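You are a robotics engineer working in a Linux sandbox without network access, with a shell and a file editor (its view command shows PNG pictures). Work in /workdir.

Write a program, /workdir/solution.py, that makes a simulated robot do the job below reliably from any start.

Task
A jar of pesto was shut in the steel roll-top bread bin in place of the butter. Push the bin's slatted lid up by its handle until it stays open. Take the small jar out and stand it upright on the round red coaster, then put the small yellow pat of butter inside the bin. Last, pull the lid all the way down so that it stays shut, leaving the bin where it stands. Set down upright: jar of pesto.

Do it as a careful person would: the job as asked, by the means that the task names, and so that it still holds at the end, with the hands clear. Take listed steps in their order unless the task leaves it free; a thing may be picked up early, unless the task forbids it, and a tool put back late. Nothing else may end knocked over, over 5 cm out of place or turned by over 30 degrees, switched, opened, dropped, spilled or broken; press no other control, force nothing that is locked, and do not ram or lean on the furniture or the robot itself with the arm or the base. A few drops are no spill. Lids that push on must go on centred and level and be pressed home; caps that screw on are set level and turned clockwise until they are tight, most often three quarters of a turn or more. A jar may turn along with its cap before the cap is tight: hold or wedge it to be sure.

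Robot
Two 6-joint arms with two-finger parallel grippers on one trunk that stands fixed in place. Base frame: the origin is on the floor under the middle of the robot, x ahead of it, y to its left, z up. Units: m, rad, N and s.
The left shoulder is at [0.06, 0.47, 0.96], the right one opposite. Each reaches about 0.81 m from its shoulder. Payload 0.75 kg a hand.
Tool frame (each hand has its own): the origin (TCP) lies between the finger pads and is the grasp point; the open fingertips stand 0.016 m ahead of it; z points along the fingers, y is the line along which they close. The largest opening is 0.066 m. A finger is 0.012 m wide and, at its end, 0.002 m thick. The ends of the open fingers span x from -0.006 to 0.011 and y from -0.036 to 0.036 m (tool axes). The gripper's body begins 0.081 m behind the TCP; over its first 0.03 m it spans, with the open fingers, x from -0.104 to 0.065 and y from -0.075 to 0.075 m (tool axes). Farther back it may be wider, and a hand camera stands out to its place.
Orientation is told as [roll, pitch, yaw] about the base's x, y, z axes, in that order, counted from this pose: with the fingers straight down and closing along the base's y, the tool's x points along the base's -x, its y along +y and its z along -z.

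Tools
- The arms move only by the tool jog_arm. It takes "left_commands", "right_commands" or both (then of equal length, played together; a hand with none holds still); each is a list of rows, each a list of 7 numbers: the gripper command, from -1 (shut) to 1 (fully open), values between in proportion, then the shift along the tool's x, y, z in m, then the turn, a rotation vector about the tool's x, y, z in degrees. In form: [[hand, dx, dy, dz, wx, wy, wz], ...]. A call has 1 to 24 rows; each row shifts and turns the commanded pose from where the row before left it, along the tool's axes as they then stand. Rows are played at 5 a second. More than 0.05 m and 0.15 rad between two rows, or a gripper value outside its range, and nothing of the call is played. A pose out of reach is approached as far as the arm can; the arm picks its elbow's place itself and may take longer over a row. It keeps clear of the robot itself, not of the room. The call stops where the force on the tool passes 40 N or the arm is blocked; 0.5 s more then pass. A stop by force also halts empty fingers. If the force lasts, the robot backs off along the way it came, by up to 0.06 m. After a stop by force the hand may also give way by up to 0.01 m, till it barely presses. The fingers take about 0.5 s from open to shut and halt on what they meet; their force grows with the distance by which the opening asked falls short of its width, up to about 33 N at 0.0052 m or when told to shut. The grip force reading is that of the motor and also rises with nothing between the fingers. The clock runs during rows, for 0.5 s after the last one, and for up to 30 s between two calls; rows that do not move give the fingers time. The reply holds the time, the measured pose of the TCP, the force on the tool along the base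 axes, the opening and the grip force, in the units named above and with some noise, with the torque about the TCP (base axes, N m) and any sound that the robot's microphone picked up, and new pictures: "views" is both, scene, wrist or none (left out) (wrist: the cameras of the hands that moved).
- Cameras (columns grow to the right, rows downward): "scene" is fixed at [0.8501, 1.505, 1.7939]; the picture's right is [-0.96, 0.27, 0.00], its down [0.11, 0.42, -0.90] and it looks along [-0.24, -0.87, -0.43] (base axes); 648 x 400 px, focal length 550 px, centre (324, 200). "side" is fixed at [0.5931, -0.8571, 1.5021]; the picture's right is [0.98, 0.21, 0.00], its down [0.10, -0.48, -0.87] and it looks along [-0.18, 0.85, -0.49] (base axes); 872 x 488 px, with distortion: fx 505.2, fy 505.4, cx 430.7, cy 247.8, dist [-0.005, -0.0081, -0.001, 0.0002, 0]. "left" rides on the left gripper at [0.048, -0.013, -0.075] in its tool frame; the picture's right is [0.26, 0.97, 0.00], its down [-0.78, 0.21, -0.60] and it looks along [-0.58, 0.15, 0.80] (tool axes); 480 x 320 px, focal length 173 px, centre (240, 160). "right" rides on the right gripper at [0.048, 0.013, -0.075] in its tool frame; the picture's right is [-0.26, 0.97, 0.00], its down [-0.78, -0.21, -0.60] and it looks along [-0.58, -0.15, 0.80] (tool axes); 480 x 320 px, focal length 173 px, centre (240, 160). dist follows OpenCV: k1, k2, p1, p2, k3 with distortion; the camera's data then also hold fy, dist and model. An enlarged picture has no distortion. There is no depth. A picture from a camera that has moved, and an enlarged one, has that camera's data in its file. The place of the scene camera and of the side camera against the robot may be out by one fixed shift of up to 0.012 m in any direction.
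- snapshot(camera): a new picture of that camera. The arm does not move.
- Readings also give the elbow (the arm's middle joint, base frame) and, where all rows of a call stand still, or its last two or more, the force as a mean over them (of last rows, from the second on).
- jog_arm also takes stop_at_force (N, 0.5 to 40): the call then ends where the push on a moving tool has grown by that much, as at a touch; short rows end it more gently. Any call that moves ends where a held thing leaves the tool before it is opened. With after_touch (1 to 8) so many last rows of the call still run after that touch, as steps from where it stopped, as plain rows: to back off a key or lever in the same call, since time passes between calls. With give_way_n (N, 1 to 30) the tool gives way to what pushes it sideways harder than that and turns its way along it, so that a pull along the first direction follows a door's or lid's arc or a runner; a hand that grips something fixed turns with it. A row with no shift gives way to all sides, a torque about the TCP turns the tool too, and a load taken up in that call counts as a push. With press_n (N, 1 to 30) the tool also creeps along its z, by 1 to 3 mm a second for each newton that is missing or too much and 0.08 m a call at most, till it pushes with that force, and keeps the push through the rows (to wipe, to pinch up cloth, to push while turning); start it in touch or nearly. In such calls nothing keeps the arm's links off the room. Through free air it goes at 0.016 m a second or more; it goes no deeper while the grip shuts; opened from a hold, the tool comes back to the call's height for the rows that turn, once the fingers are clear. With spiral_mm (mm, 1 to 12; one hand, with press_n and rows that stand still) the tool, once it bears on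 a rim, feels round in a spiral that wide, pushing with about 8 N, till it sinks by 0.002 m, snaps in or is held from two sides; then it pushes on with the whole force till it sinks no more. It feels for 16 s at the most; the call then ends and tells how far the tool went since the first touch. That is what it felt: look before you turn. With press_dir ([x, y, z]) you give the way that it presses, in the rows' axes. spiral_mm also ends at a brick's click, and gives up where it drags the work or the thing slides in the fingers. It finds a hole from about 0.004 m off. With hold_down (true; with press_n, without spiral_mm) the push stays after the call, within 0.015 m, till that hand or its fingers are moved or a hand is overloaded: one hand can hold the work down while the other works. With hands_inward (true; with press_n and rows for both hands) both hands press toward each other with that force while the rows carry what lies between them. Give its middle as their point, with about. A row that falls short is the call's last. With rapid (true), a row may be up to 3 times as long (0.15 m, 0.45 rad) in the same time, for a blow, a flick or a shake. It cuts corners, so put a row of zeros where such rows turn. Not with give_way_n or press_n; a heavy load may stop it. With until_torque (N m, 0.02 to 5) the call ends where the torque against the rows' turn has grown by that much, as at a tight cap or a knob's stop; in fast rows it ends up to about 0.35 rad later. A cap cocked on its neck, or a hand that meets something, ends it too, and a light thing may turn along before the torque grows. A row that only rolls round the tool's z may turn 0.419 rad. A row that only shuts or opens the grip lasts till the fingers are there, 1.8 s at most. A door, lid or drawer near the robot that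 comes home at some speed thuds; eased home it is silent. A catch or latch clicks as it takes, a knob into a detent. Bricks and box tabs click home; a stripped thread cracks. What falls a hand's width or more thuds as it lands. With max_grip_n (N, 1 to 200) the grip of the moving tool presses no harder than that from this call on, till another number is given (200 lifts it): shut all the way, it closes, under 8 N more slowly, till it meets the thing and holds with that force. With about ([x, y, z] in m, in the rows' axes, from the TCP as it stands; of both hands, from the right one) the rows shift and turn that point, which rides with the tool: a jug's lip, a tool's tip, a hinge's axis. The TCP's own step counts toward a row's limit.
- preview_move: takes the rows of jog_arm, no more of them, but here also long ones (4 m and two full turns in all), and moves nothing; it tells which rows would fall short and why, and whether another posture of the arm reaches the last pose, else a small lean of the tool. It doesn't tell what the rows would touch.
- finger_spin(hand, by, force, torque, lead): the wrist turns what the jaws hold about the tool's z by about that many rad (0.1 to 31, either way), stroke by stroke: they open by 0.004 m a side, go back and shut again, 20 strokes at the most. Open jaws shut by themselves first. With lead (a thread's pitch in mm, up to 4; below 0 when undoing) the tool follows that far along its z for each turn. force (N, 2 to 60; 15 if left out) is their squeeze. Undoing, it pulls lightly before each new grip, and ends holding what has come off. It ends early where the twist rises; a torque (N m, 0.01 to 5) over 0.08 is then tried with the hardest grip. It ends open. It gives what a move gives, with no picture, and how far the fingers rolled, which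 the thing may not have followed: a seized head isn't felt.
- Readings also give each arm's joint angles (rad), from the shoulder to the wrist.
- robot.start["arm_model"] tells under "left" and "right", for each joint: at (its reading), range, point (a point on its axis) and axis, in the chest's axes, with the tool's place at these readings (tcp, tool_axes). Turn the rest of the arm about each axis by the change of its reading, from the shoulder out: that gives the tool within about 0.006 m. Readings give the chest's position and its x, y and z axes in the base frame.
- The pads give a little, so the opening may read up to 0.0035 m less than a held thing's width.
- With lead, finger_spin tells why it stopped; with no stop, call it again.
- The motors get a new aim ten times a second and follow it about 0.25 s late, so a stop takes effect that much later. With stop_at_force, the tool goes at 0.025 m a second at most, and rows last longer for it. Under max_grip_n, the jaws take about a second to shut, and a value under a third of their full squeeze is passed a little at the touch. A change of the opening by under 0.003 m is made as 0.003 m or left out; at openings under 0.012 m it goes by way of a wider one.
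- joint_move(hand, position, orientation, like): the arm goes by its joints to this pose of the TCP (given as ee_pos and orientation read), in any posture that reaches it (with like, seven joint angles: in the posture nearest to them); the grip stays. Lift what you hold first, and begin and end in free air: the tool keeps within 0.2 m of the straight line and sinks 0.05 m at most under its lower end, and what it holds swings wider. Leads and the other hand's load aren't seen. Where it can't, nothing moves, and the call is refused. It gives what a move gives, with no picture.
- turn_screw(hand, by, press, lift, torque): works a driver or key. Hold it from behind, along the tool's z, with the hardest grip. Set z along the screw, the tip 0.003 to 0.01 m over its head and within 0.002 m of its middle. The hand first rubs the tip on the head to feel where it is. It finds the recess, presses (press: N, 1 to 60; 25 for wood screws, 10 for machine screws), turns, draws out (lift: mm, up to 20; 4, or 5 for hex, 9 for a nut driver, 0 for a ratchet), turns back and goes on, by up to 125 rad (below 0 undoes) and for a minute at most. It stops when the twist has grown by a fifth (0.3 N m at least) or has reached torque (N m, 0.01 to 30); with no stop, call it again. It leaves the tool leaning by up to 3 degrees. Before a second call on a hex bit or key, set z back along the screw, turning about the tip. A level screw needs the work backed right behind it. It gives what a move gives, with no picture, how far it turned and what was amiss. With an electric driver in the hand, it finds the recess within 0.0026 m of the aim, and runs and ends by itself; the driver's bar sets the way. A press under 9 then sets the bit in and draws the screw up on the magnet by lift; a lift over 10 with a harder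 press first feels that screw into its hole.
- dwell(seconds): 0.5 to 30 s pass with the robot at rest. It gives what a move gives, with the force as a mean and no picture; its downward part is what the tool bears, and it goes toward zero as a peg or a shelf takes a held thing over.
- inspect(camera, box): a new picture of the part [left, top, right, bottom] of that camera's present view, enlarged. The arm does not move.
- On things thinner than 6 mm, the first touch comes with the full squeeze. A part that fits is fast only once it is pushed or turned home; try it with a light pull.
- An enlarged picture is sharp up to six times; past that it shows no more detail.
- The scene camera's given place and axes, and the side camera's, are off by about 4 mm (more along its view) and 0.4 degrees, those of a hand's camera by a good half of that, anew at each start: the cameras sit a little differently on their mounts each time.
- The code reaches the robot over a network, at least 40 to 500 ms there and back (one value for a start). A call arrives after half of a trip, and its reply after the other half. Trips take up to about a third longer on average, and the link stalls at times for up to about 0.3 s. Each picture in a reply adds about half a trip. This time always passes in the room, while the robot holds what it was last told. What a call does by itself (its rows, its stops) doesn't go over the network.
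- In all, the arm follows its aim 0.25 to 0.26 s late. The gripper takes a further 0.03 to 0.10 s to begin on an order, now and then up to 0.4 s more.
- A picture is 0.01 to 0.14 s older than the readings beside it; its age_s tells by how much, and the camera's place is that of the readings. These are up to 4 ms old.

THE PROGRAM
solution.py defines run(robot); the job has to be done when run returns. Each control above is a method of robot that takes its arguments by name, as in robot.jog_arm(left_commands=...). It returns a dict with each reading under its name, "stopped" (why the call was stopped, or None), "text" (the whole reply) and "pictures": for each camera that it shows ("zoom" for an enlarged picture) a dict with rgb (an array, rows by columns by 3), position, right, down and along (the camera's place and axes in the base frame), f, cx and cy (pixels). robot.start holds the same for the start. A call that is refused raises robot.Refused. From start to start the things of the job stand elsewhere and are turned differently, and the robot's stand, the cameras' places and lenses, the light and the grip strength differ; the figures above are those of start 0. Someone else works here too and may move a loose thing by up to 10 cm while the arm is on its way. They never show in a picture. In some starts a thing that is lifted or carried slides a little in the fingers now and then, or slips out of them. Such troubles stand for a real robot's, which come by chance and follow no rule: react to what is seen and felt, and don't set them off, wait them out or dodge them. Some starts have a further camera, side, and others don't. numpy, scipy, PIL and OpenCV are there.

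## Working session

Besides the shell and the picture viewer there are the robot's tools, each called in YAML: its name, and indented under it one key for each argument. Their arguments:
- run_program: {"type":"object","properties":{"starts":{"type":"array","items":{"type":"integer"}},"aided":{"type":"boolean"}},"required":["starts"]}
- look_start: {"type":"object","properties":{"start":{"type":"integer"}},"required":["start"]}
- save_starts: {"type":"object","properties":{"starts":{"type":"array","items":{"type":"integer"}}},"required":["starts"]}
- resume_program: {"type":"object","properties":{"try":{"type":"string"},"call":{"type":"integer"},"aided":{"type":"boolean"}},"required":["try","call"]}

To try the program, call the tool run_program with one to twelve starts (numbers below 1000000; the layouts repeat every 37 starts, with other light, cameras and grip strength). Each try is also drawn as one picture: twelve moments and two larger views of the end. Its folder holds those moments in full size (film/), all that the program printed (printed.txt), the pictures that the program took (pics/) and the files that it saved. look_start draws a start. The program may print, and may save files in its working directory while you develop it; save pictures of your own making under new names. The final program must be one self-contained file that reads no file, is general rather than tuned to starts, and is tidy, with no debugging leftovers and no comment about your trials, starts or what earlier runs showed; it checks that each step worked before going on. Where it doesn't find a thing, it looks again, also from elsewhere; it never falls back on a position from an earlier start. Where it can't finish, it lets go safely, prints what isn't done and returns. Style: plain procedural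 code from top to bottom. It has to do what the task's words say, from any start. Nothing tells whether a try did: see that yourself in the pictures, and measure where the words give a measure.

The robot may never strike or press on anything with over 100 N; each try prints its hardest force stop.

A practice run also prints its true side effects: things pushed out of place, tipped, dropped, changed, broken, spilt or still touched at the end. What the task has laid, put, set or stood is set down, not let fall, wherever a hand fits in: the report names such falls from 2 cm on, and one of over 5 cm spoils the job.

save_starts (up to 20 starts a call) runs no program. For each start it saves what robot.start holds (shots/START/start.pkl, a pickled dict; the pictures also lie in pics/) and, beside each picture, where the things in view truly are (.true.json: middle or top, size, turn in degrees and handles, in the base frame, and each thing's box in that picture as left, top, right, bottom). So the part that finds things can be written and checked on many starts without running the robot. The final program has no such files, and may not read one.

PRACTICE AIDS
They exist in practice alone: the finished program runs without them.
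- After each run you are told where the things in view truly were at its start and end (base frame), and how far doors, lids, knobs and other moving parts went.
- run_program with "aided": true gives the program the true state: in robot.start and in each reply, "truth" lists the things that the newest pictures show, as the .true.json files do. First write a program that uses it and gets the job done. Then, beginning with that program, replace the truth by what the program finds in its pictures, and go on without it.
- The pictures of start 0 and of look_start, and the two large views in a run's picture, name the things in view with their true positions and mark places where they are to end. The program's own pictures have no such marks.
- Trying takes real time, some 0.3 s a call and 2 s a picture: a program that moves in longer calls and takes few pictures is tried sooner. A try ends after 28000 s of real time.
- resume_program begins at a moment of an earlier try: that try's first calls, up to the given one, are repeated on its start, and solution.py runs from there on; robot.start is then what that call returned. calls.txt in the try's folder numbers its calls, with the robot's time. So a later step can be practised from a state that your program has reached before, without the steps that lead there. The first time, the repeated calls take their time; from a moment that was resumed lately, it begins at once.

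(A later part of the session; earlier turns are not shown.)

View /workdir/v/a.png

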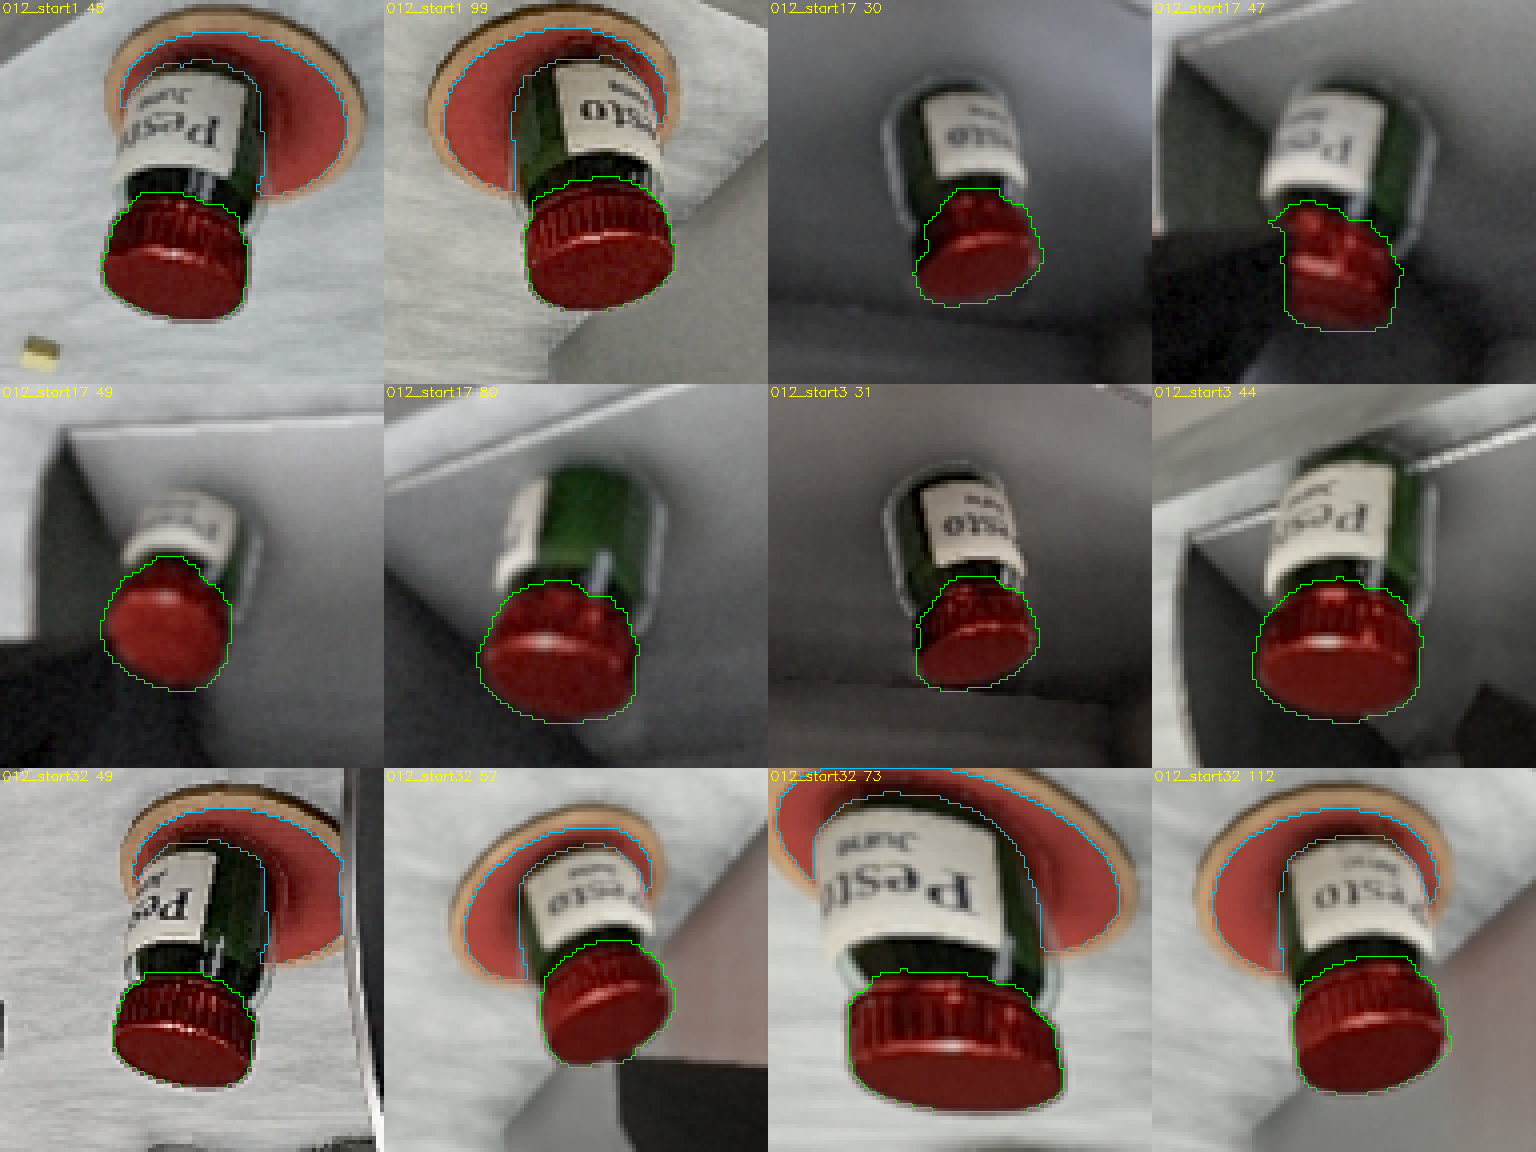

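```bash
cd /workdir && wc -l src/*.py && cat src/a_base.py src/b_move.py
```

```text
  134 src/a_base.py
  113 src/b_move.py
  285 src/c_see.py
  132 src/c_things.py
  118 src/c_zplan.py
   82 src/d_lid.py
  177 src/d_move.py
   31 src/x_run.py
   52 src/x_test.py
   77 src/z_dev.py
 1201 total
"""Open the bread bin, stand its jar on the coaster, put the butter in, shut the lid."""
import cv2
import numpy as np
from scipy.ndimage import gaussian_filter1d, map_coordinates
from scipy.optimize import least_squares
from scipy.spatial.transform import Rotation

# The bin's own frame: origin on the counter under the hinge's middle, x to the back, y along the hinge.
COUNTER = 0.91
HINGE = np.array([0.0, 0.0, 0.134])
BAR = np.array([-0.144, 0.0, 0.032])
SEAMS = np.array([[-123.5, -120.2, -114, -103.7, -89.2, -70.5, -52.3, -30, -6], [0] * 9,
                  [10, 33.4, 56.8, 77.6, 96.2, 111.5, 122.8, 131, 133.5]]).T / 1000
BIN_FLOOR = 0.006
LID_OPEN = np.radians(103)
JAR_RADIUS, JAR_HEIGHT, CAP_RADIUS, CAP_HEIGHT = 0.025, 0.07, 0.022, 0.0165
COASTER_RADIUS, COASTER_HEIGHT, COASTER_RED = 0.045, 0.005, 0.039
BUTTER = np.array([0.03, 0.024, 0.014])

# How each is held: the grip's height on it and place on the pads, the fingers' pitch and how much that may change
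# on the way, their opening before, during and after, their force, and the radius of the thing's footprint.
HOLD = {"jar": dict(height=0.042, pad=-0.004, pitch=38, tilt=0, wide=0.066, width=0.048, loose=0.066, force=20, radius=0.025),
        "butter": dict(height=0.0105, pad=0.008, pitch=52, tilt=22, wide=0.056, width=0.026, loose=0.042, force=4, radius=0.016)}
APPROACH, HOVER = 0.06, 0.022

SHOULDER = {"left": np.array([0.06, 0.47, 0.96]), "right": np.array([0.06, -0.47, 0.96])}
SIDE = {"left": -1, "right": 1}
UPPER_ARM, FOREARM, HAND, ELBOW_KINK = 0.3058, 0.3, 0.1997, 0.1958
TOOL_DOWN = np.diag([-1.0, 1.0, -1.0])
TOOL_AHEAD = np.array([[0.0, 0.0, 1.0], [0.0, 1.0, 0.0], [-1.0, 0.0, 0.0]])
WIDEST = 0.066
UP = np.array([0.0, 0.0, 1.0])

# What the pictures of the bin have taught so far, and its covariance: the bin's x, y and heading,
# the lid's angle, then for each arm the errors of its six joint readings and of its camera's place.
KNOWN = np.zeros(22)
DOUBT = np.zeros((22, 22))
LID = 3
JOINTS = {"left": slice(4, 10), "right": slice(13, 19)}
LENS = {"left": slice(10, 13), "right": slice(19, 22)}

ARM = {"left": {}, "right": {}}
THINGS = {}


# ---------------------------------------------------------------- geometry

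def rot(vector):
    return Rotation.from_rotvec(vector).as_matrix()


def rotvec(matrix):
    return Rotation.from_matrix(matrix).as_rotvec()


def norm(vector):
    return float(np.linalg.norm(vector))


def columns(*values):
    return np.stack(np.broadcast_arrays(*values), axis=-1)


def tool_axes(heading, pitch, roll=0.0):
    """Fingers pointing along `heading`, `pitch` below level and closing level if not rolled (degrees)."""
    return Rotation.from_euler("ZYZ", columns(heading, pitch + 90, roll), degrees=True).as_matrix()


def heading_to(hand, point):
    way = point - SHOULDER[hand]
    return np.degrees(np.arctan2(way[..., 1], way[..., 0]))


def bin_pose():
    return np.r_[KNOWN[:2], COUNTER], rot(KNOWN[2] * UP)


def from_bin(points):
    origin, axes = bin_pose()
    return np.asarray(points) @ axes.T + origin


def to_bin(points):
    origin, axes = bin_pose()
    return (np.asarray(points) - origin) @ axes


def with_lid(points, angle):
    """Where points of the shut lid are once it is turned up by `angle`."""
    return (np.asarray(points) - HINGE) @ rot([0, angle, 0]).T + HINGE


def forward(hand, q):
    side = SIDE[hand]
    waist = rot([0, 0, side * q[0]])
    elbow = SHOULDER[hand] + waist @ rot([0, q[1] + ELBOW_KINK, 0]) @ (UPPER_ARM * UP)
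    forearm = waist @ rot([0, q[1] + q[2] - np.pi / 2, 0])
    axes = forearm @ rot([side * q[3], 0, 0]) @ rot([0, q[4], 0]) @ rot([side * q[5], 0, 0]) @ TOOL_AHEAD
    return elbow + FOREARM * forearm[:, 0] + HAND * axes[:, 2], axes


def inverse(hand, points, axes):
    """Joint angles for tool poses; the elbow comes out straight where a pose is out of reach."""
    side = SIDE[hand]
    x, y, z = (points - HAND * axes[..., 2] - SHOULDER[hand]).T
    bend = np.arccos(np.clip((x * x + y * y + z * z - UPPER_ARM ** 2 - FOREARM ** 2) / (2 * UPPER_ARM * FOREARM), -1, 1))
    waist, elbow = np.arctan2(y, x), bend + ELBOW_KINK
    shoulder = (np.arctan2(np.hypot(x, y), z) - ELBOW_KINK
                - np.arctan2(FOREARM * np.sin(bend), UPPER_ARM + FOREARM * np.cos(bend)))
    forearm = Rotation.from_euler("ZY", columns(waist, shoulder + elbow - np.pi / 2))
    m = forearm.inv().as_matrix() @ axes @ TOOL_AHEAD.T
    return columns(side * waist, shoulder, elbow, side * np.arctan2(m[..., 1, 0], -m[..., 2, 0]),
                   np.arccos(np.clip(m[..., 0, 0], -1, 1)), side * np.arctan2(m[..., 0, 1], m[..., 0, 2]))


def between(first, last, shares):
    """Poses at these shares of the straight way from one pose to another."""
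    turns = rot(np.outer(shares, rotvec(last[1] @ first[1].T)))
    return first[0] + np.outer(shares, last[0] - first[0]), turns @ first[1]


def search(score, spread, stages, count, brood=1500):
    """Maximise score(guesses, stage) round zero by keeping and varying the best of many guesses."""
    random = np.random.default_rng(0)
    guesses = random.uniform(-1, 1, (count, len(spread))) * spread
    for k, stage in enumerate(stages):
        scores = score(guesses, stage)
        best = guesses[np.argsort(-scores)[:max(5, int(brood / 7.5 * 0.6 ** k))]]
        a, b, c = best[random.integers(len(best), size=(3, brood))]
        noise = random.normal(size=a.shape) * spread * 0.12 * 0.65 ** k
        guesses = np.vstack([best, a + 0.3 * (b - c) * random.random((brood, 1)) + noise * random.random((brood, 1))])
    return best[0], float(scores.max())


# ---------------------------------------------------------------- moving the arms

def note(reply):
    """Keep the newest readings of both arms."""
    for hand, arm in ARM.items():
        if hand + "_ee_pos" in reply:
            axes = Rotation.from_euler("xyz", reply[hand + "_orientation"]).as_matrix() @ TOOL_DOWN
            arm.update(read=(np.array(reply[hand + "_ee_pos"]), axes), opening=reply[hand + "_opening"])
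    return reply


def begin(robot):
    note(robot.start)
    for arm in ARM.values():
        arm.update(aim=arm["read"], home=arm["read"], grip=1.0, load=np.zeros((0, 3)), lead=np.zeros(6), bias=np.zeros(6))
    THINGS.clear()
    KNOWN[:] = 0
    DOUBT[:] = np.diag(np.r_[np.zeros(4), np.tile([0.016, 0.012, 0.014, 0.04, 0.03, 0.04, 0.002, 0.002, 0.002], 2)] ** 2)


def true_joints(hand):
    return inverse(hand, *ARM[hand]["read"]) + KNOWN[JOINTS[hand]]


def true_pose(hand):
    return forward(hand, true_joints(hand))


def lead_for(q, way):
    """How far soft joints have to be told past q to get there against sag and friction, moving that way."""
    lever = UPPER_ARM * np.sin(q[1] + ELBOW_KINK) + FOREARM / 2 * np.sin(q[1] + q[2]) + 0.025
    friction = np.array([0.002, 0.0095 + 0.027 * lever, 0.004, 0.001, 0.002, 0.001])
    sag = np.array([0, 0.085 * lever - 0.0065, 0, 0, 0, 0])
    return way * friction - sag


def play(robot, hand, aims, **options):
    """Send commanded poses as rows. Returns why the arm was stopped, or None."""
    arm = ARM[hand]
    rows = []
    for point, axes in aims:
        last_point, last_axes = arm["aim"]
        shift, turn = point - last_point, rotvec(last_axes.T @ axes)
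        parts = int(max(norm(shift) / 0.048, norm(turn) / 0.145)) + 1
        for k in range(parts):
            step = (last_axes @ rot(turn * k / parts)).T @ shift / parts
            rows.append([float(v) for v in (arm["grip"], *step, *np.degrees(turn / parts))])
        arm["aim"] = point, axes
    for part in np.array_split(rows, -(-len(rows) // 24)):
        reply = note(robot.jog_arm(**{hand + "_commands": part.tolist()}, **options))
        if reply["stopped"]:
            trace("stopped", hand, reply["stopped"])
            arm["aim"] = arm["read"]
            return reply["stopped"]
    return None


def travel(robot, hand, poses, speed=0.12, free=True):
    """Go along straight lines through true poses. Returns why the arm was stopped, or None."""
    arm = ARM[hand]
    pose, q = true_pose(hand), true_joints(hand)
    start, turned_at, path = q, q.copy(), []
    for goal in poses:
        qs = np.unwrap(np.vstack([q, inverse(hand, *between(pose, goal, np.linspace(0, 1, 25)))]), axis=0)[1:]
        stretch = np.clip((qs[1:, 2:3] - 0.3) / 0.8, 0.3, 1.0)
        joint_time = (np.abs(np.diff(qs, axis=0)) / stretch / [0.5, 0.35, 0.5, 0.8, 0.7, 0.9]).max(axis=1)
        clock = np.r_[0, np.cumsum(np.maximum(joint_time, norm(goal[0] - pose[0]) / 24 / speed) + 1e-6)]
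        for t in np.linspace(0, clock[-1], int(clock[-1] / 0.2) + 2)[1:]:
            path.append(np.array([np.interp(t, clock, column) for column in qs.T]))
        pose, q = goal, qs[-1]
    aims = []
    for q in path:
        moved = np.abs(q - turned_at) > 0.002
        arm["lead"][moved] = np.sign(q - turned_at)[moved]
        turned_at[moved] = q[moved]
        aims.append(forward(hand, q - KNOWN[JOINTS[hand]] + lead_for(q, arm["lead"]) + arm["bias"]))
    stopped = play(robot, hand, aims + aims[-1:])
    if free and not stopped:
        now = true_joints(hand)
        error = (q - now + np.pi) % (2 * np.pi) - np.pi
        learnt = (np.abs(now - start) > 0.003) | (error * arm["lead"] > 0.002)
        arm["bias"] = np.clip(arm["bias"] + 0.7 * error * learnt, -0.02, 0.02)
    return stopped


def has_lost(hand):
    return len(ARM[hand]["load"]) > 0 and ARM[hand]["opening"] < 0.01


def move(robot, hand, poses, speed=0.12, within=0.012):
    """Travel through free air and close in on the last pose. True if the tool got there."""
    for attempt in range(4):
        stopped = travel(robot, hand, poses, speed)
        here = true_pose(hand)[0]
        trace("move", hand, attempt, np.round((here - poses[-1][0]) * 1000, 1))
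        if has_lost(hand):
            return False
        if not stopped and norm(here - poses[-1][0]) < within:
            return True
        nearest = int(np.argmin([norm(point - here) for point, _ in poses])) if stopped else len(poses) - 1
        poses, speed = poses[nearest:], speed / 2 if stopped else speed
    return not stopped and norm(here - poses[-1][0]) < within + 0.006


def set_fingers(robot, hand, width, force=200):
    """Open or shut the fingers with the arm at rest. Returns the opening that is read then."""
    arm = ARM[hand]
    if arm["grip"] != 2 * width / WIDEST - 1:
        arm["grip"] = 2 * width / WIDEST - 1
        play(robot, hand, [arm["aim"]] * (3 if force == 200 else 7), max_grip_n=force)
    return arm["opening"]
```

```bash
cd /workdir && cat src/c_see.py src/c_things.py
```

```text
# ---------------------------------------------------------------- pictures

def straightened(picture):
    if picture.get("dist") is None:
        return picture
    lens = np.array([[picture["f"], 0, picture["cx"]], [0, picture.get("fy", picture["f"]), picture["cy"]], [0, 0, 1]])
    plain = lens.copy()
    plain[1, 1] = picture["f"]
    return dict(picture, rgb=cv2.undistort(picture["rgb"], lens, np.array(picture["dist"], float), None, plain), dist=None)


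def camera_axes(picture):
    return np.array([picture["right"], picture["down"], picture["along"]]).T


def project(picture, points):
    seen = (np.asarray(points) - picture["position"]) @ camera_axes(picture)
    return seen[..., :2] / np.maximum(seen[..., 2:], 1e-3) * picture["f"] + [picture["cx"], picture["cy"]]


def fixed_picture(robot, camera):
    return straightened(robot.snapshot(camera=camera)["pictures"][camera])


def hand_picture(robot, hand):
    """A picture from a hand's camera, with the camera's place corrected like the tool's."""
    picture = dict(note(robot.snapshot(camera=hand))["pictures"][hand])
    (read_point, read_axes), (point, axes) = ARM[hand]["read"], true_pose(hand)
    picture["position"] = point + axes @ (read_axes.T @ (picture["position"] - read_point) + KNOWN[LENS[hand]])
    for axis in ("right", "down", "along"):
        picture[axis] = axes @ read_axes.T @ picture[axis]
    picture["hidden"] = finger_mask(picture, hand)
    return picture


def finger_lines(opening, side):
    """Three edges of one finger's outline, in tool axes: along its pad, along its back and across its end."""
    lines = np.array([[[-2.1, 0.4, 12], [-18.8, 4.8, -35]], [[8.5, 4.4, 12], [16.2, 20.2, -25]], [[-2, 0.3, 13.9], [4, 0, 15.6]]])
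    return (lines / 1000 + [0, opening / 2, 0]) * [1, side, 1]


def finger_mask(picture, hand):
    point, axes = true_pose(hand)
    mask = np.zeros(picture["rgb"].shape[:2], np.uint8)
    for side in (-1, 1):
        ends = project(picture, finger_lines(ARM[hand]["opening"], side) @ axes.T + point)
        corners = np.vstack([*ends, ends[:2, 0] + 8 * (ends[:2, 1] - ends[:2, 0])])
        cv2.fillConvexPoly(mask, cv2.convexHull(corners.astype(np.int32)), 1)
    return cv2.dilate(mask, np.ones((7, 7), np.uint8)) > 0


def edge_fields(rgb, widths, hidden=None):
    """For each width, 16 maps (one per direction) that are high within that many pixels of such an edge."""
    grey = cv2.GaussianBlur(np.sqrt(rgb.astype(np.float32).mean(axis=2) + 8), (0, 0), 0.8)
    gx, gy = 100 * cv2.Sobel(grey, cv2.CV_32F, 1, 0), 100 * cv2.Sobel(grey, cv2.CV_32F, 0, 1)
    low = max(35.0, 1.3 * np.percentile(np.hypot(gx, gy), 35))
    edges = cv2.Canny(gx.astype(np.int16), gy.astype(np.int16), low, 2 * low, L2gradient=True) > 0
    if hidden is not None:
        edges &= ~hidden
    across = np.arctan2(cv2.GaussianBlur(2 * gx * gy, (0, 0), 1.5), cv2.GaussianBlur(gx * gx - gy * gy, (0, 0), 1.5)) / 2
    distances = []
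    for k in range(16):
        along = np.abs((across - k * np.pi / 16) % np.pi - np.pi / 2) < 0.19
        distances.append(np.minimum(cv2.distanceTransform((~(edges & along)).astype(np.uint8), cv2.DIST_L2, 3), 100))
    fields = {}
    for width in set(widths):
        size = int(8 * width + 15) | 1
        near = np.exp(-0.5 * (np.array(distances) / width) ** 2)
        field = np.array([one - 0.8 * cv2.blur(one, (size, size)) for one in near], np.float32)
        if hidden is not None:
            field[:, hidden] = 0.1
        field[:, [0, -1], :] = field[:, :, [0, -1]] = 0.05
        fields[width] = field
    return [fields[width] for width in widths]


def edge_points(lines, spacing):
    """Points and directions along lines given as (from, to, weight)."""
    points, ways = [], []
    for first, last, weight in lines:
        first, last = np.asarray(first), np.asarray(last)
        count = max(1, round(norm(last - first) * weight / spacing))
        points.append(first + np.outer((np.arange(count) + 0.5) / count, last - first))
        ways.append(np.tile(last - first, (count, 1)))
    return np.vstack(points).T.astype(np.float32), np.vstack(ways).T.astype(np.float32)


def edge_match(picture, field, model, turns, origins):
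    """How well a model's edges lie on the picture's, for each of many poses."""
    camera = camera_axes(picture)
    turns = (camera.T @ turns).astype(np.float32)
    origins = ((origins - picture["position"]) @ camera).astype(np.float32)
    scores = []
    for i in range(0, len(turns), 1000):
        seen, way = turns[i:i + 1000] @ model[0] + origins[i:i + 1000, :, None], turns[i:i + 1000] @ model[1]
        depth = np.maximum(seen[:, 2], 1e-3)
        x, y = seen[:, 0] / depth, seen[:, 1] / depth
        direction = np.round(np.arctan2(way[:, 1] - y * way[:, 2], way[:, 0] - x * way[:, 2]) * (16 / np.pi))
        column = np.clip(x * picture["f"] + picture["cx"], 0, field.shape[2] - 1).astype(int)
        row = np.clip(y * picture["f"] + picture["cy"], 0, field.shape[1] - 1).astype(int)
        scores.append(field[direction.astype(int) % 16, row, column].mean(axis=1))
    return np.concatenate(scores)


def edge_offsets(picture, spots, across, reach):
    """How far from each spot the nearest strong edge or thin line lies, looking `across`; NaN where none does."""
    steps, sideways = np.arange(-reach - 2, reach + 2.1, 0.5), np.arange(-3, 4)
    grid = (spots[:, None, None] - 0.5 + across[:, None, None] * steps[:, None, None]
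            + (across[:, ::-1] * [1, -1])[:, None, None] * sideways[:, None])
    tone = np.where(picture["hidden"], np.nan, np.sqrt(picture["rgb"].mean(axis=2) + 8))
    profile = map_coordinates(tone, [grid[..., 1], grid[..., 0]], order=1, cval=np.nan).mean(axis=2)
    energy = gaussian_filter1d(np.nan_to_num(profile[:, 2:] - profile[:, :-2]) ** 2, 2.2, axis=1)
    peak = np.argmax((energy * np.exp(-0.5 * (steps[1:-1] / reach) ** 2))[:, 1:-1], axis=1)
    before, top, after = (energy[np.arange(len(peak)), peak + k] for k in range(3))
    offsets = steps[peak + 2] + 0.25 * np.clip((before - after) / np.minimum(before - 2 * top + after, -1e-9), -2, 2)
    return np.where(np.isfinite(profile).all(axis=1) & (top > 0.01) & (np.abs(offsets) < reach), offsets, np.nan)


def settle(picture, pixels, guess, reaches, weight):
    """Refine a guess, given in standard deviations, till the edge points that pixels() gives lie on edges."""
    unit = np.eye(len(guess))
    for reach in reaches:
        spots = pixels(guess, 0.0)
        across = (pixels(guess, 0.01) - spots)[:, ::-1] * [1, -1]
        across /= np.linalg.norm(across, axis=1, keepdims=True) + 1e-9
        offsets = edge_offsets(picture, spots, across, reach)
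        slopes = np.array([((pixels(guess + 0.01 * change, 0.0) - spots) * across).sum(axis=1) for change in unit]) / 0.01
        weighted = slopes * np.nan_to_num(weight / (1 + (4 * offsets / reach) ** 2))
        left_over = np.linalg.inv(unit + weighted @ slopes.T)
        guess = guess + left_over @ (weighted @ np.nan_to_num(offsets) - guess)
    trace_fit(picture, pixels(guess, 0.0), offsets)
    return guess, left_over, int((np.abs(offsets) < 1).sum())


def sight_on_fingers(robot, hand):
    """Find how the hand's camera sits on its mount from where it sees the open fingers."""
    picture = hand_picture(robot, hand)
    picture.update(rgb=np.minimum(picture["rgb"], 70), hidden=False)
    point, axes = true_pose(hand)
    points, ways = edge_points([(*line, 1) for side in (-1, 1) for line in finger_lines(ARM[hand]["opening"], side)], 0.003)

    def pixels(guess, along):
        return project(picture, ((points + along * ways).T - 0.002 * guess) @ axes.T + point)

    guess, _, matched = settle(picture, pixels, np.zeros(3), (20, 16, 12, 9, 6, 4, 3, 3), 1.0)
    trace("fingers", hand, np.round(guess * 2, 1), matched, points.shape[1])
    if matched > 0.6 * points.shape[1]:
        KNOWN[LENS[hand]] += 0.002 * guess
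        DOUBT[LENS[hand], LENS[hand]] = np.eye(3) * 0.0007 ** 2


# ---------------------------------------------------------------- seeing the bin

def lid_lines(eye, angle):
    """The edges of the lid and its handle that show from `eye`, in the bin's frame."""
    eye = with_lid(eye, -angle)
    half = np.array([0, 0.186, 0])
    outward = np.cross(np.diff(SEAMS, axis=0), [0, 1, 0])
    sight = (eye - SEAMS[:8]) * [1, 0, 1]
    facing = (sight * outward).sum(axis=1) / np.linalg.norm(sight, axis=1) / np.linalg.norm(outward, axis=1)
    shows = facing > 0.15 if angle < 0.5 else facing < -0.15
    seams = SEAMS if angle < 0.5 else SEAMS * 0.98
    lines = [(seams[i] - half, seams[i] + half, 1) for i in range(9) if shows[min(i, 7)] and shows[max(i - 1, 0)]]
    lines += [(seams[i] + s * half, seams[i + 1] + s * half, 3) for i in range(8) for s in (-1, 1)
              if shows[i] or eye[1] * s > 0.25]
    if facing[0] > -0.1:
        for first, last in (([0, -0.038, 0], [0, 0.038, 0]), ([0.008, -0.05, 0], [0.02, -0.05, 0]),
                            ([0.008, 0.05, 0], [0.02, 0.05, 0])):
            first, last = BAR + first, BAR + last
            flank = np.cross(last - first, eye - first)
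            lines += [(first + s * flank / norm(flank), last + s * flank / norm(flank), 2) for s in (-0.0045, 0.0045)]
    return [(with_lid(first, angle), with_lid(last, angle), weight) for first, last, weight in lines]


def body_lines(eye, angle):
    """The edges of the bin's body that show from `eye`, in the bin's frame."""
    lines = [([-0.116, -0.18, 0], [-0.116, 0.18, 0], 0.5)]
    if angle >= 0.5:
        lines += [([x, -0.18, z], [x, 0.18, z], 1) for x, z in ((-0.116, 0.0065), (0.014, 0.123))]
        for y in (-0.181, 0.181):
            rim = [[-0.115 * np.cos(arc), y, 0.0105 + 0.114 * np.sin(arc)] for arc in np.linspace(0, 1.4, 9)]
            lines += [(first, last, 2) for first, last in zip(rim, rim[1:])]
    elif eye[2] > 0.127 + 0.3 * abs(eye[0]):
        lines += [([x, -0.18, 0.125], [x, 0.18, 0.125], 1) for x in (0.014, 0.112)]
        lines += [([0.01, y, 0.125], [0.112, y, 0.125], 2) for y in (-0.185, 0.185)]
    for y in (-0.185, 0.185):
        if eye[1] * np.sign(y) > 0.3:
            lines += [([0.112, y, 0], [0.112, y, 0.125], 1), ([-0.116, y, 0], [0.112, y, 0], 1)]
    return lines


def bin_in_fixed_picture(picture):
    """The shut bin's origin and heading as one fixed camera sees it, and how well that fits."""
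    ahead = np.array([0.58, 0.0, COUNTER])
    eye = picture["position"] - ahead
    model = edge_points(lid_lines(eye, 0.0) + body_lines(eye, 0.0), 0.025)
    widths = np.maximum(np.array([5, 5, 4, 3, 3, 2, 2, 2]) / 1000 * picture["f"] / norm(eye), 1.0)

    def score(guesses, field):
        return edge_match(picture, field, model, rot(guesses * UP), ahead + guesses * [1, 1, 0])

    best, fit = search(score, np.array([0.18, 0.45, 0.45]), edge_fields(picture["rgb"], widths), 60000)
    return best + ahead * [1, 1, 0], fit


def find_bin(robot):
    """Find the shut bin with the fixed cameras, trusting each most across its line of sight."""
    pictures = [fixed_picture(robot, camera) for camera in ("scene", "side") if camera in robot.start["pictures"]]
    found = [(*bin_in_fixed_picture(picture), picture["position"]) for picture in pictures]
    best = max(found, key=lambda one: one[1])[0]
    found = [(pose, eye) for pose, fit, eye in found if fit > 0.22 and norm((pose - best)[:2]) < 0.06]
    if not found:
        return False
    trust = []
    for pose, eye in found:
        sight = np.r_[pose[:2], COUNTER] - eye
        across = np.eye(3) - np.outer(sight, sight) / (sight @ sight)
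        across[2, :] = across[:, 2] = 0
        trust.append(across / 0.012 ** 2 + np.diag([0, 0, 1 / 0.025 ** 2]))
    DOUBT[:4, :] = DOUBT[:, :4] = 0
    DOUBT[:3, :3] = np.linalg.inv(sum(trust))
    KNOWN[:4] = *DOUBT[:3, :3] @ sum(t @ pose for t, (pose, _) in zip(trust, found)), 0.0
    trace("bin", np.round(KNOWN[:3], 3), len(found))
    return True


def doubt_bin(shift, lid):
    """Allow for the bin having slid, and its lid having turned, by about so much."""
    DOUBT[:4, :4] += np.diag([shift, shift, 4 * shift, lid]) ** 2


def view_effect(hand, eye):
    """How a change of KNOWN shifts and turns the hand's camera against the bin, and turns the lid."""
    effect = np.zeros((7, len(KNOWN)))
    q = true_joints(hand)
    point, axes = forward(hand, q)
    for k, change in enumerate(1e-5 * np.eye(6)):
        moved_point, moved_axes = forward(hand, q + change)
        turn = rotvec(moved_axes @ axes.T)
        effect[:6, JOINTS[hand].start + k] = np.r_[moved_point - point + np.cross(turn, eye - point), turn] / 1e-5
    effect[:3, LENS[hand]] = axes
    effect[:2, :2] = -np.eye(2)
    effect[:6, 2] = -np.r_[np.cross(UP, eye - bin_pose()[0]), UP]
    effect[6, LID] = 1
    return effect


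def sight_on_bin(robot, hand):
    """Improve KNOWN from a picture of the bin by this hand's camera. False if the bin doesn't show in it."""
    picture = hand_picture(robot, hand)
    eye, (origin, axes) = picture["position"], bin_pose()
    effect = view_effect(hand, eye)
    doubt = effect @ DOUBT @ effect.T + np.diag([0.0007] * 3 + [0.005] * 3 + [0.002]) ** 2
    scale = np.linalg.cholesky(doubt)
    models = [edge_points(lines(to_bin(eye), KNOWN[LID]), 0.015) for lines in (body_lines, lid_lines)]
    counts = [points.shape[1] for points, _ in models]

    def poses(guesses):
        errors = guesses @ scale.T
        back = rot(-errors[:, 3:6])
        turns, origins = back @ axes, eye + np.einsum("nij,nj->ni", back, origin - eye - errors[:, :3])
        lids = turns @ rot(np.outer(errors[:, 6], [0, 1, 0]))
        return (turns, origins), (lids, origins + (turns - lids) @ HINGE)

    def score(guesses, field):
        fits = [edge_match(picture, field, model, *pose) for model, pose in zip(models, poses(guesses))]
        return np.average(fits, axis=0, weights=counts) - 0.002 * (guesses ** 2).sum(axis=1)

    def pixels(guess, along):
        return np.vstack([project(picture, (points + along * ways).T @ turns[0].T + origins[0])
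                          for (points, ways), (turns, origins) in zip(models, poses(guess[None]))])

    fields = edge_fields(picture["rgb"], [4, 3, 3, 2.5, 2, 2, 1.5, 1.5], picture["hidden"])
    guess, fit = search(score, np.full(7, 2.7), fields, 40000)
    guess, left_over, matched = settle(picture, pixels, guess, (4, 4, 3, 3, 2.5, 2.5), 0.4)
    trace("sight", hand, "fit %.2f matched %d of %d, %.1f sigma" % (fit, matched, sum(counts), norm(guess)))
    if fit < 0.2 or matched < 40 or norm(guess) > 6:
        return False
    gain = DOUBT @ effect.T @ np.linalg.inv(scale).T
    KNOWN[:] += gain @ guess
    DOUBT[:] -= gain @ (np.eye(7) - left_over) @ gain.T
    trace_known(hand)
    return True


# ---------------------------------------------------------------- seeing the jar, the coaster and the butter

def circle(radius, height, count=32):
    arc = np.arange(count) * 2 * np.pi / count
    return columns(radius * np.cos(arc), radius * np.sin(arc), height)


def coloured_part(name):
    """Points round the part of a thing that has its colour, counted from the middle of its foot."""
    if name == "jar":
        return np.vstack([circle(CAP_RADIUS, JAR_HEIGHT - CAP_HEIGHT), circle(CAP_RADIUS, JAR_HEIGHT)])
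    if name == "coaster":
        return circle(COASTER_RED, COASTER_HEIGHT)
    return np.array([[x, y, z] for x in (-0.5, 0.5) for y in (-0.5, 0.5) for z in (0, 1)]) * BUTTER


def ground_at(place, name):
    """The height of what a thing would stand on at this place."""
    x, y, _ = to_bin(np.r_[place[:2], COUNTER])
    if abs(x) < 0.116 and abs(y) < 0.183:
        return COUNTER + BIN_FLOOR
    if name != "coaster" and "coaster" in THINGS and norm((place - THINGS["coaster"]["foot"])[:2]) < COASTER_RADIUS:
        return COUNTER + COASTER_HEIGHT
    return COUNTER


def patches(picture, name):
    """The picture's patches of the thing's colour, as masks. Red ones with a cork rim are the coaster's."""
    rgb = cv2.GaussianBlur(picture["rgb"].astype(np.float32), (0, 0), 0.6)
    lit = rgb[(rgb.min(axis=2) > 60) & (rgb.max(axis=2) < 245)]
    if len(lit):
        rgb /= np.median(lit / lit.mean(axis=1, keepdims=True), axis=0)
    red, green, blue = rgb.transpose(2, 0, 1)
    cork = (green - blue > 0.1 * red + 3) & (red > 1.15 * green)
    if name == "butter":
        purity = (green - blue - 1.5 * np.maximum(np.abs(red - 1.06 * green) - 0.1 * green, 0)) / (green + 15)
    else:
        purity = (red - green - 1.5 * np.maximum(np.abs(green - blue) - 2, 0)) / (red + 15)
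    edge, core = {"jar": (0.17, 0.42), "coaster": (0.24, 0.36), "butter": (0.13, 0.22)}[name]
    _, labels, stats, _ = cv2.connectedComponentsWithStats(cv2.morphologyEx((purity > edge).astype(np.uint8), cv2.MORPH_CLOSE, np.ones((3, 3))))
    for label in np.argsort(-stats[1:, 4])[:25] + 1:
        mask = labels == label
        rim = (cv2.dilate(mask.astype(np.uint8), np.ones((5, 5))) > 0) & ~mask & ~picture["hidden"]
        if (purity[mask] > core).sum() >= 20 and (name == "butter" or (cork[rim].sum() > 0.3 * rim.sum()) == (name == "coaster")):
            yield mask


def outline_of(picture, mask, margin):
    """Directions in the picture, and how far the patch reaches along each, where nothing cuts it off."""
    rows, cols = np.nonzero(mask)
    ways = circle(1, 0, 36)[:, :2]
    reach = columns(cols + 0.5, rows + 0.5) @ ways.T
    cut = np.ones(mask.shape, bool)
    cut[2:-2, 2:-2] = False
    cut = (cut | picture["hidden"])[rows, cols]
    whole = ~(cut[:, None] & (reach > reach.max(axis=0) - 0.7)).any(axis=0)
    return ways[whole], reach.max(axis=0)[whole] + margin


def fit_outline(picture, outline, part, foot, heading):
    """Shift and turn the part till its outline is the patch's. Returns its foot, its heading and how well it fits."""
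    ways, reach = outline
    distance = norm(foot - picture["position"])
    slack = 0.7 + 0.0008 * picture["f"] / distance

    def misfit(guess):
        pixels = project(picture, part @ rot(guess[3] * UP).T + foot + guess[:3])
        return np.r_[(pixels @ ways.T).max(axis=0) - reach, np.full(6, guess[2] / (0.002 + 0.012 * distance))]

    guess = np.array([0, 0, 0, heading])
    for loss, scale in (("soft_l1", slack), ("cauchy", slack / 2)):
        fitted = least_squares(misfit, guess, x_scale=[0.01, 0.01, 0.01, 0.5], loss=loss, f_scale=scale)
        guess = fitted.x
    off, raised = fitted.fun[:-6] / slack, fitted.fun[-1]
    sure = (np.exp(-0.5 * off ** 2).sum() - 2 * (off < -2.5).sum()) / 36 - 0.03 * raised ** 2
    return foot + guess[:3], np.degrees(guess[3]), sure


def spot(picture, name):
    """Where the picture shows the thing standing: its foot, its heading and how sure that is; or None."""
    part, found = coloured_part(name), []
    for mask in patches(picture, name):
        rows, cols = np.nonzero(mask)
        ray = camera_axes(picture) @ [cols.mean() + 0.5 - picture["cx"], rows.mean() + 0.5 - picture["cy"], picture["f"]]
        outline = outline_of(picture, mask, {"jar": 0.0, "coaster": 0.3, "butter": 0.7}[name])
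        if len(outline[0]) < 16:
            continue
        sizes = [np.ptp(part, axis=0).max(), max(np.ptp(rows), np.ptp(cols))]
        place = picture["position"] + ray * min(sizes[0] / sizes[1], 1.0) - part.mean(axis=0)
        for heading in (0.0, 0.8, 1.6, 2.4) if name == "butter" else (0.0,):
            foot = place
            for _ in range(2):
                foot, turn, sure = fit_outline(picture, outline, part, np.r_[foot[:2], ground_at(foot, name)], heading)
            x, y, _ = to_bin(foot)
            if -0.25 < x < 0.22 and -0.75 < y < 0.3:
                found.append({"foot": np.r_[foot[:2], ground_at(foot, name)], "dz": foot[2] - ground_at(foot, name), "heading": turn, "sure": sure, "range": norm(foot - picture["position"])})
    trace_spot(picture, name, found)
    return max((one for one in found if one["sure"] > 0.45), key=lambda one: one["sure"], default=None)


def shape_of(name):
    """Points round a whole thing, counted from the middle of its foot."""
    if name == "jar":
        return np.vstack([circle(JAR_RADIUS, z, 10) for z in np.linspace(0, JAR_HEIGHT, 4)])
    return coloured_part(name)


def hide(picture, points):
    mask = np.zeros(picture["hidden"].shape, np.uint8)
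    cv2.fillConvexPoly(mask, cv2.convexHull(project(picture, points).astype(np.int32)), 1)
    picture["hidden"] = picture["hidden"] | (cv2.dilate(mask, np.ones((9, 9), np.uint8)) > 0)


def look(robot, hand, wanted):
    """Note the things in this hand's picture, keeping earlier, closer sightings that agree. True if the wanted one shows."""
    picture, seen = hand_picture(robot, hand), set()
    if len(ARM[hand]["load"]):
        point, axes = true_pose(hand)
        hide(picture, ARM[hand]["load"] @ axes.T + point)
    for name in ("coaster",) if len(ARM[hand]["load"]) else ("jar", "butter", "coaster"):
        new, old = spot(picture, name), THINGS.get(name)
        if new is None or new["range"] > 0.5:
            continue
        seen.add(name)
        if name == wanted or old is None or new["range"] < old["range"] or norm(new["foot"] - old["foot"]) > 0.1 * new["range"]:
            THINGS[name] = new
        if name == "jar":
            hide(picture, shape_of(name) + new["foot"])
    trace_look(hand, picture, seen)
    return wanted in seen
```

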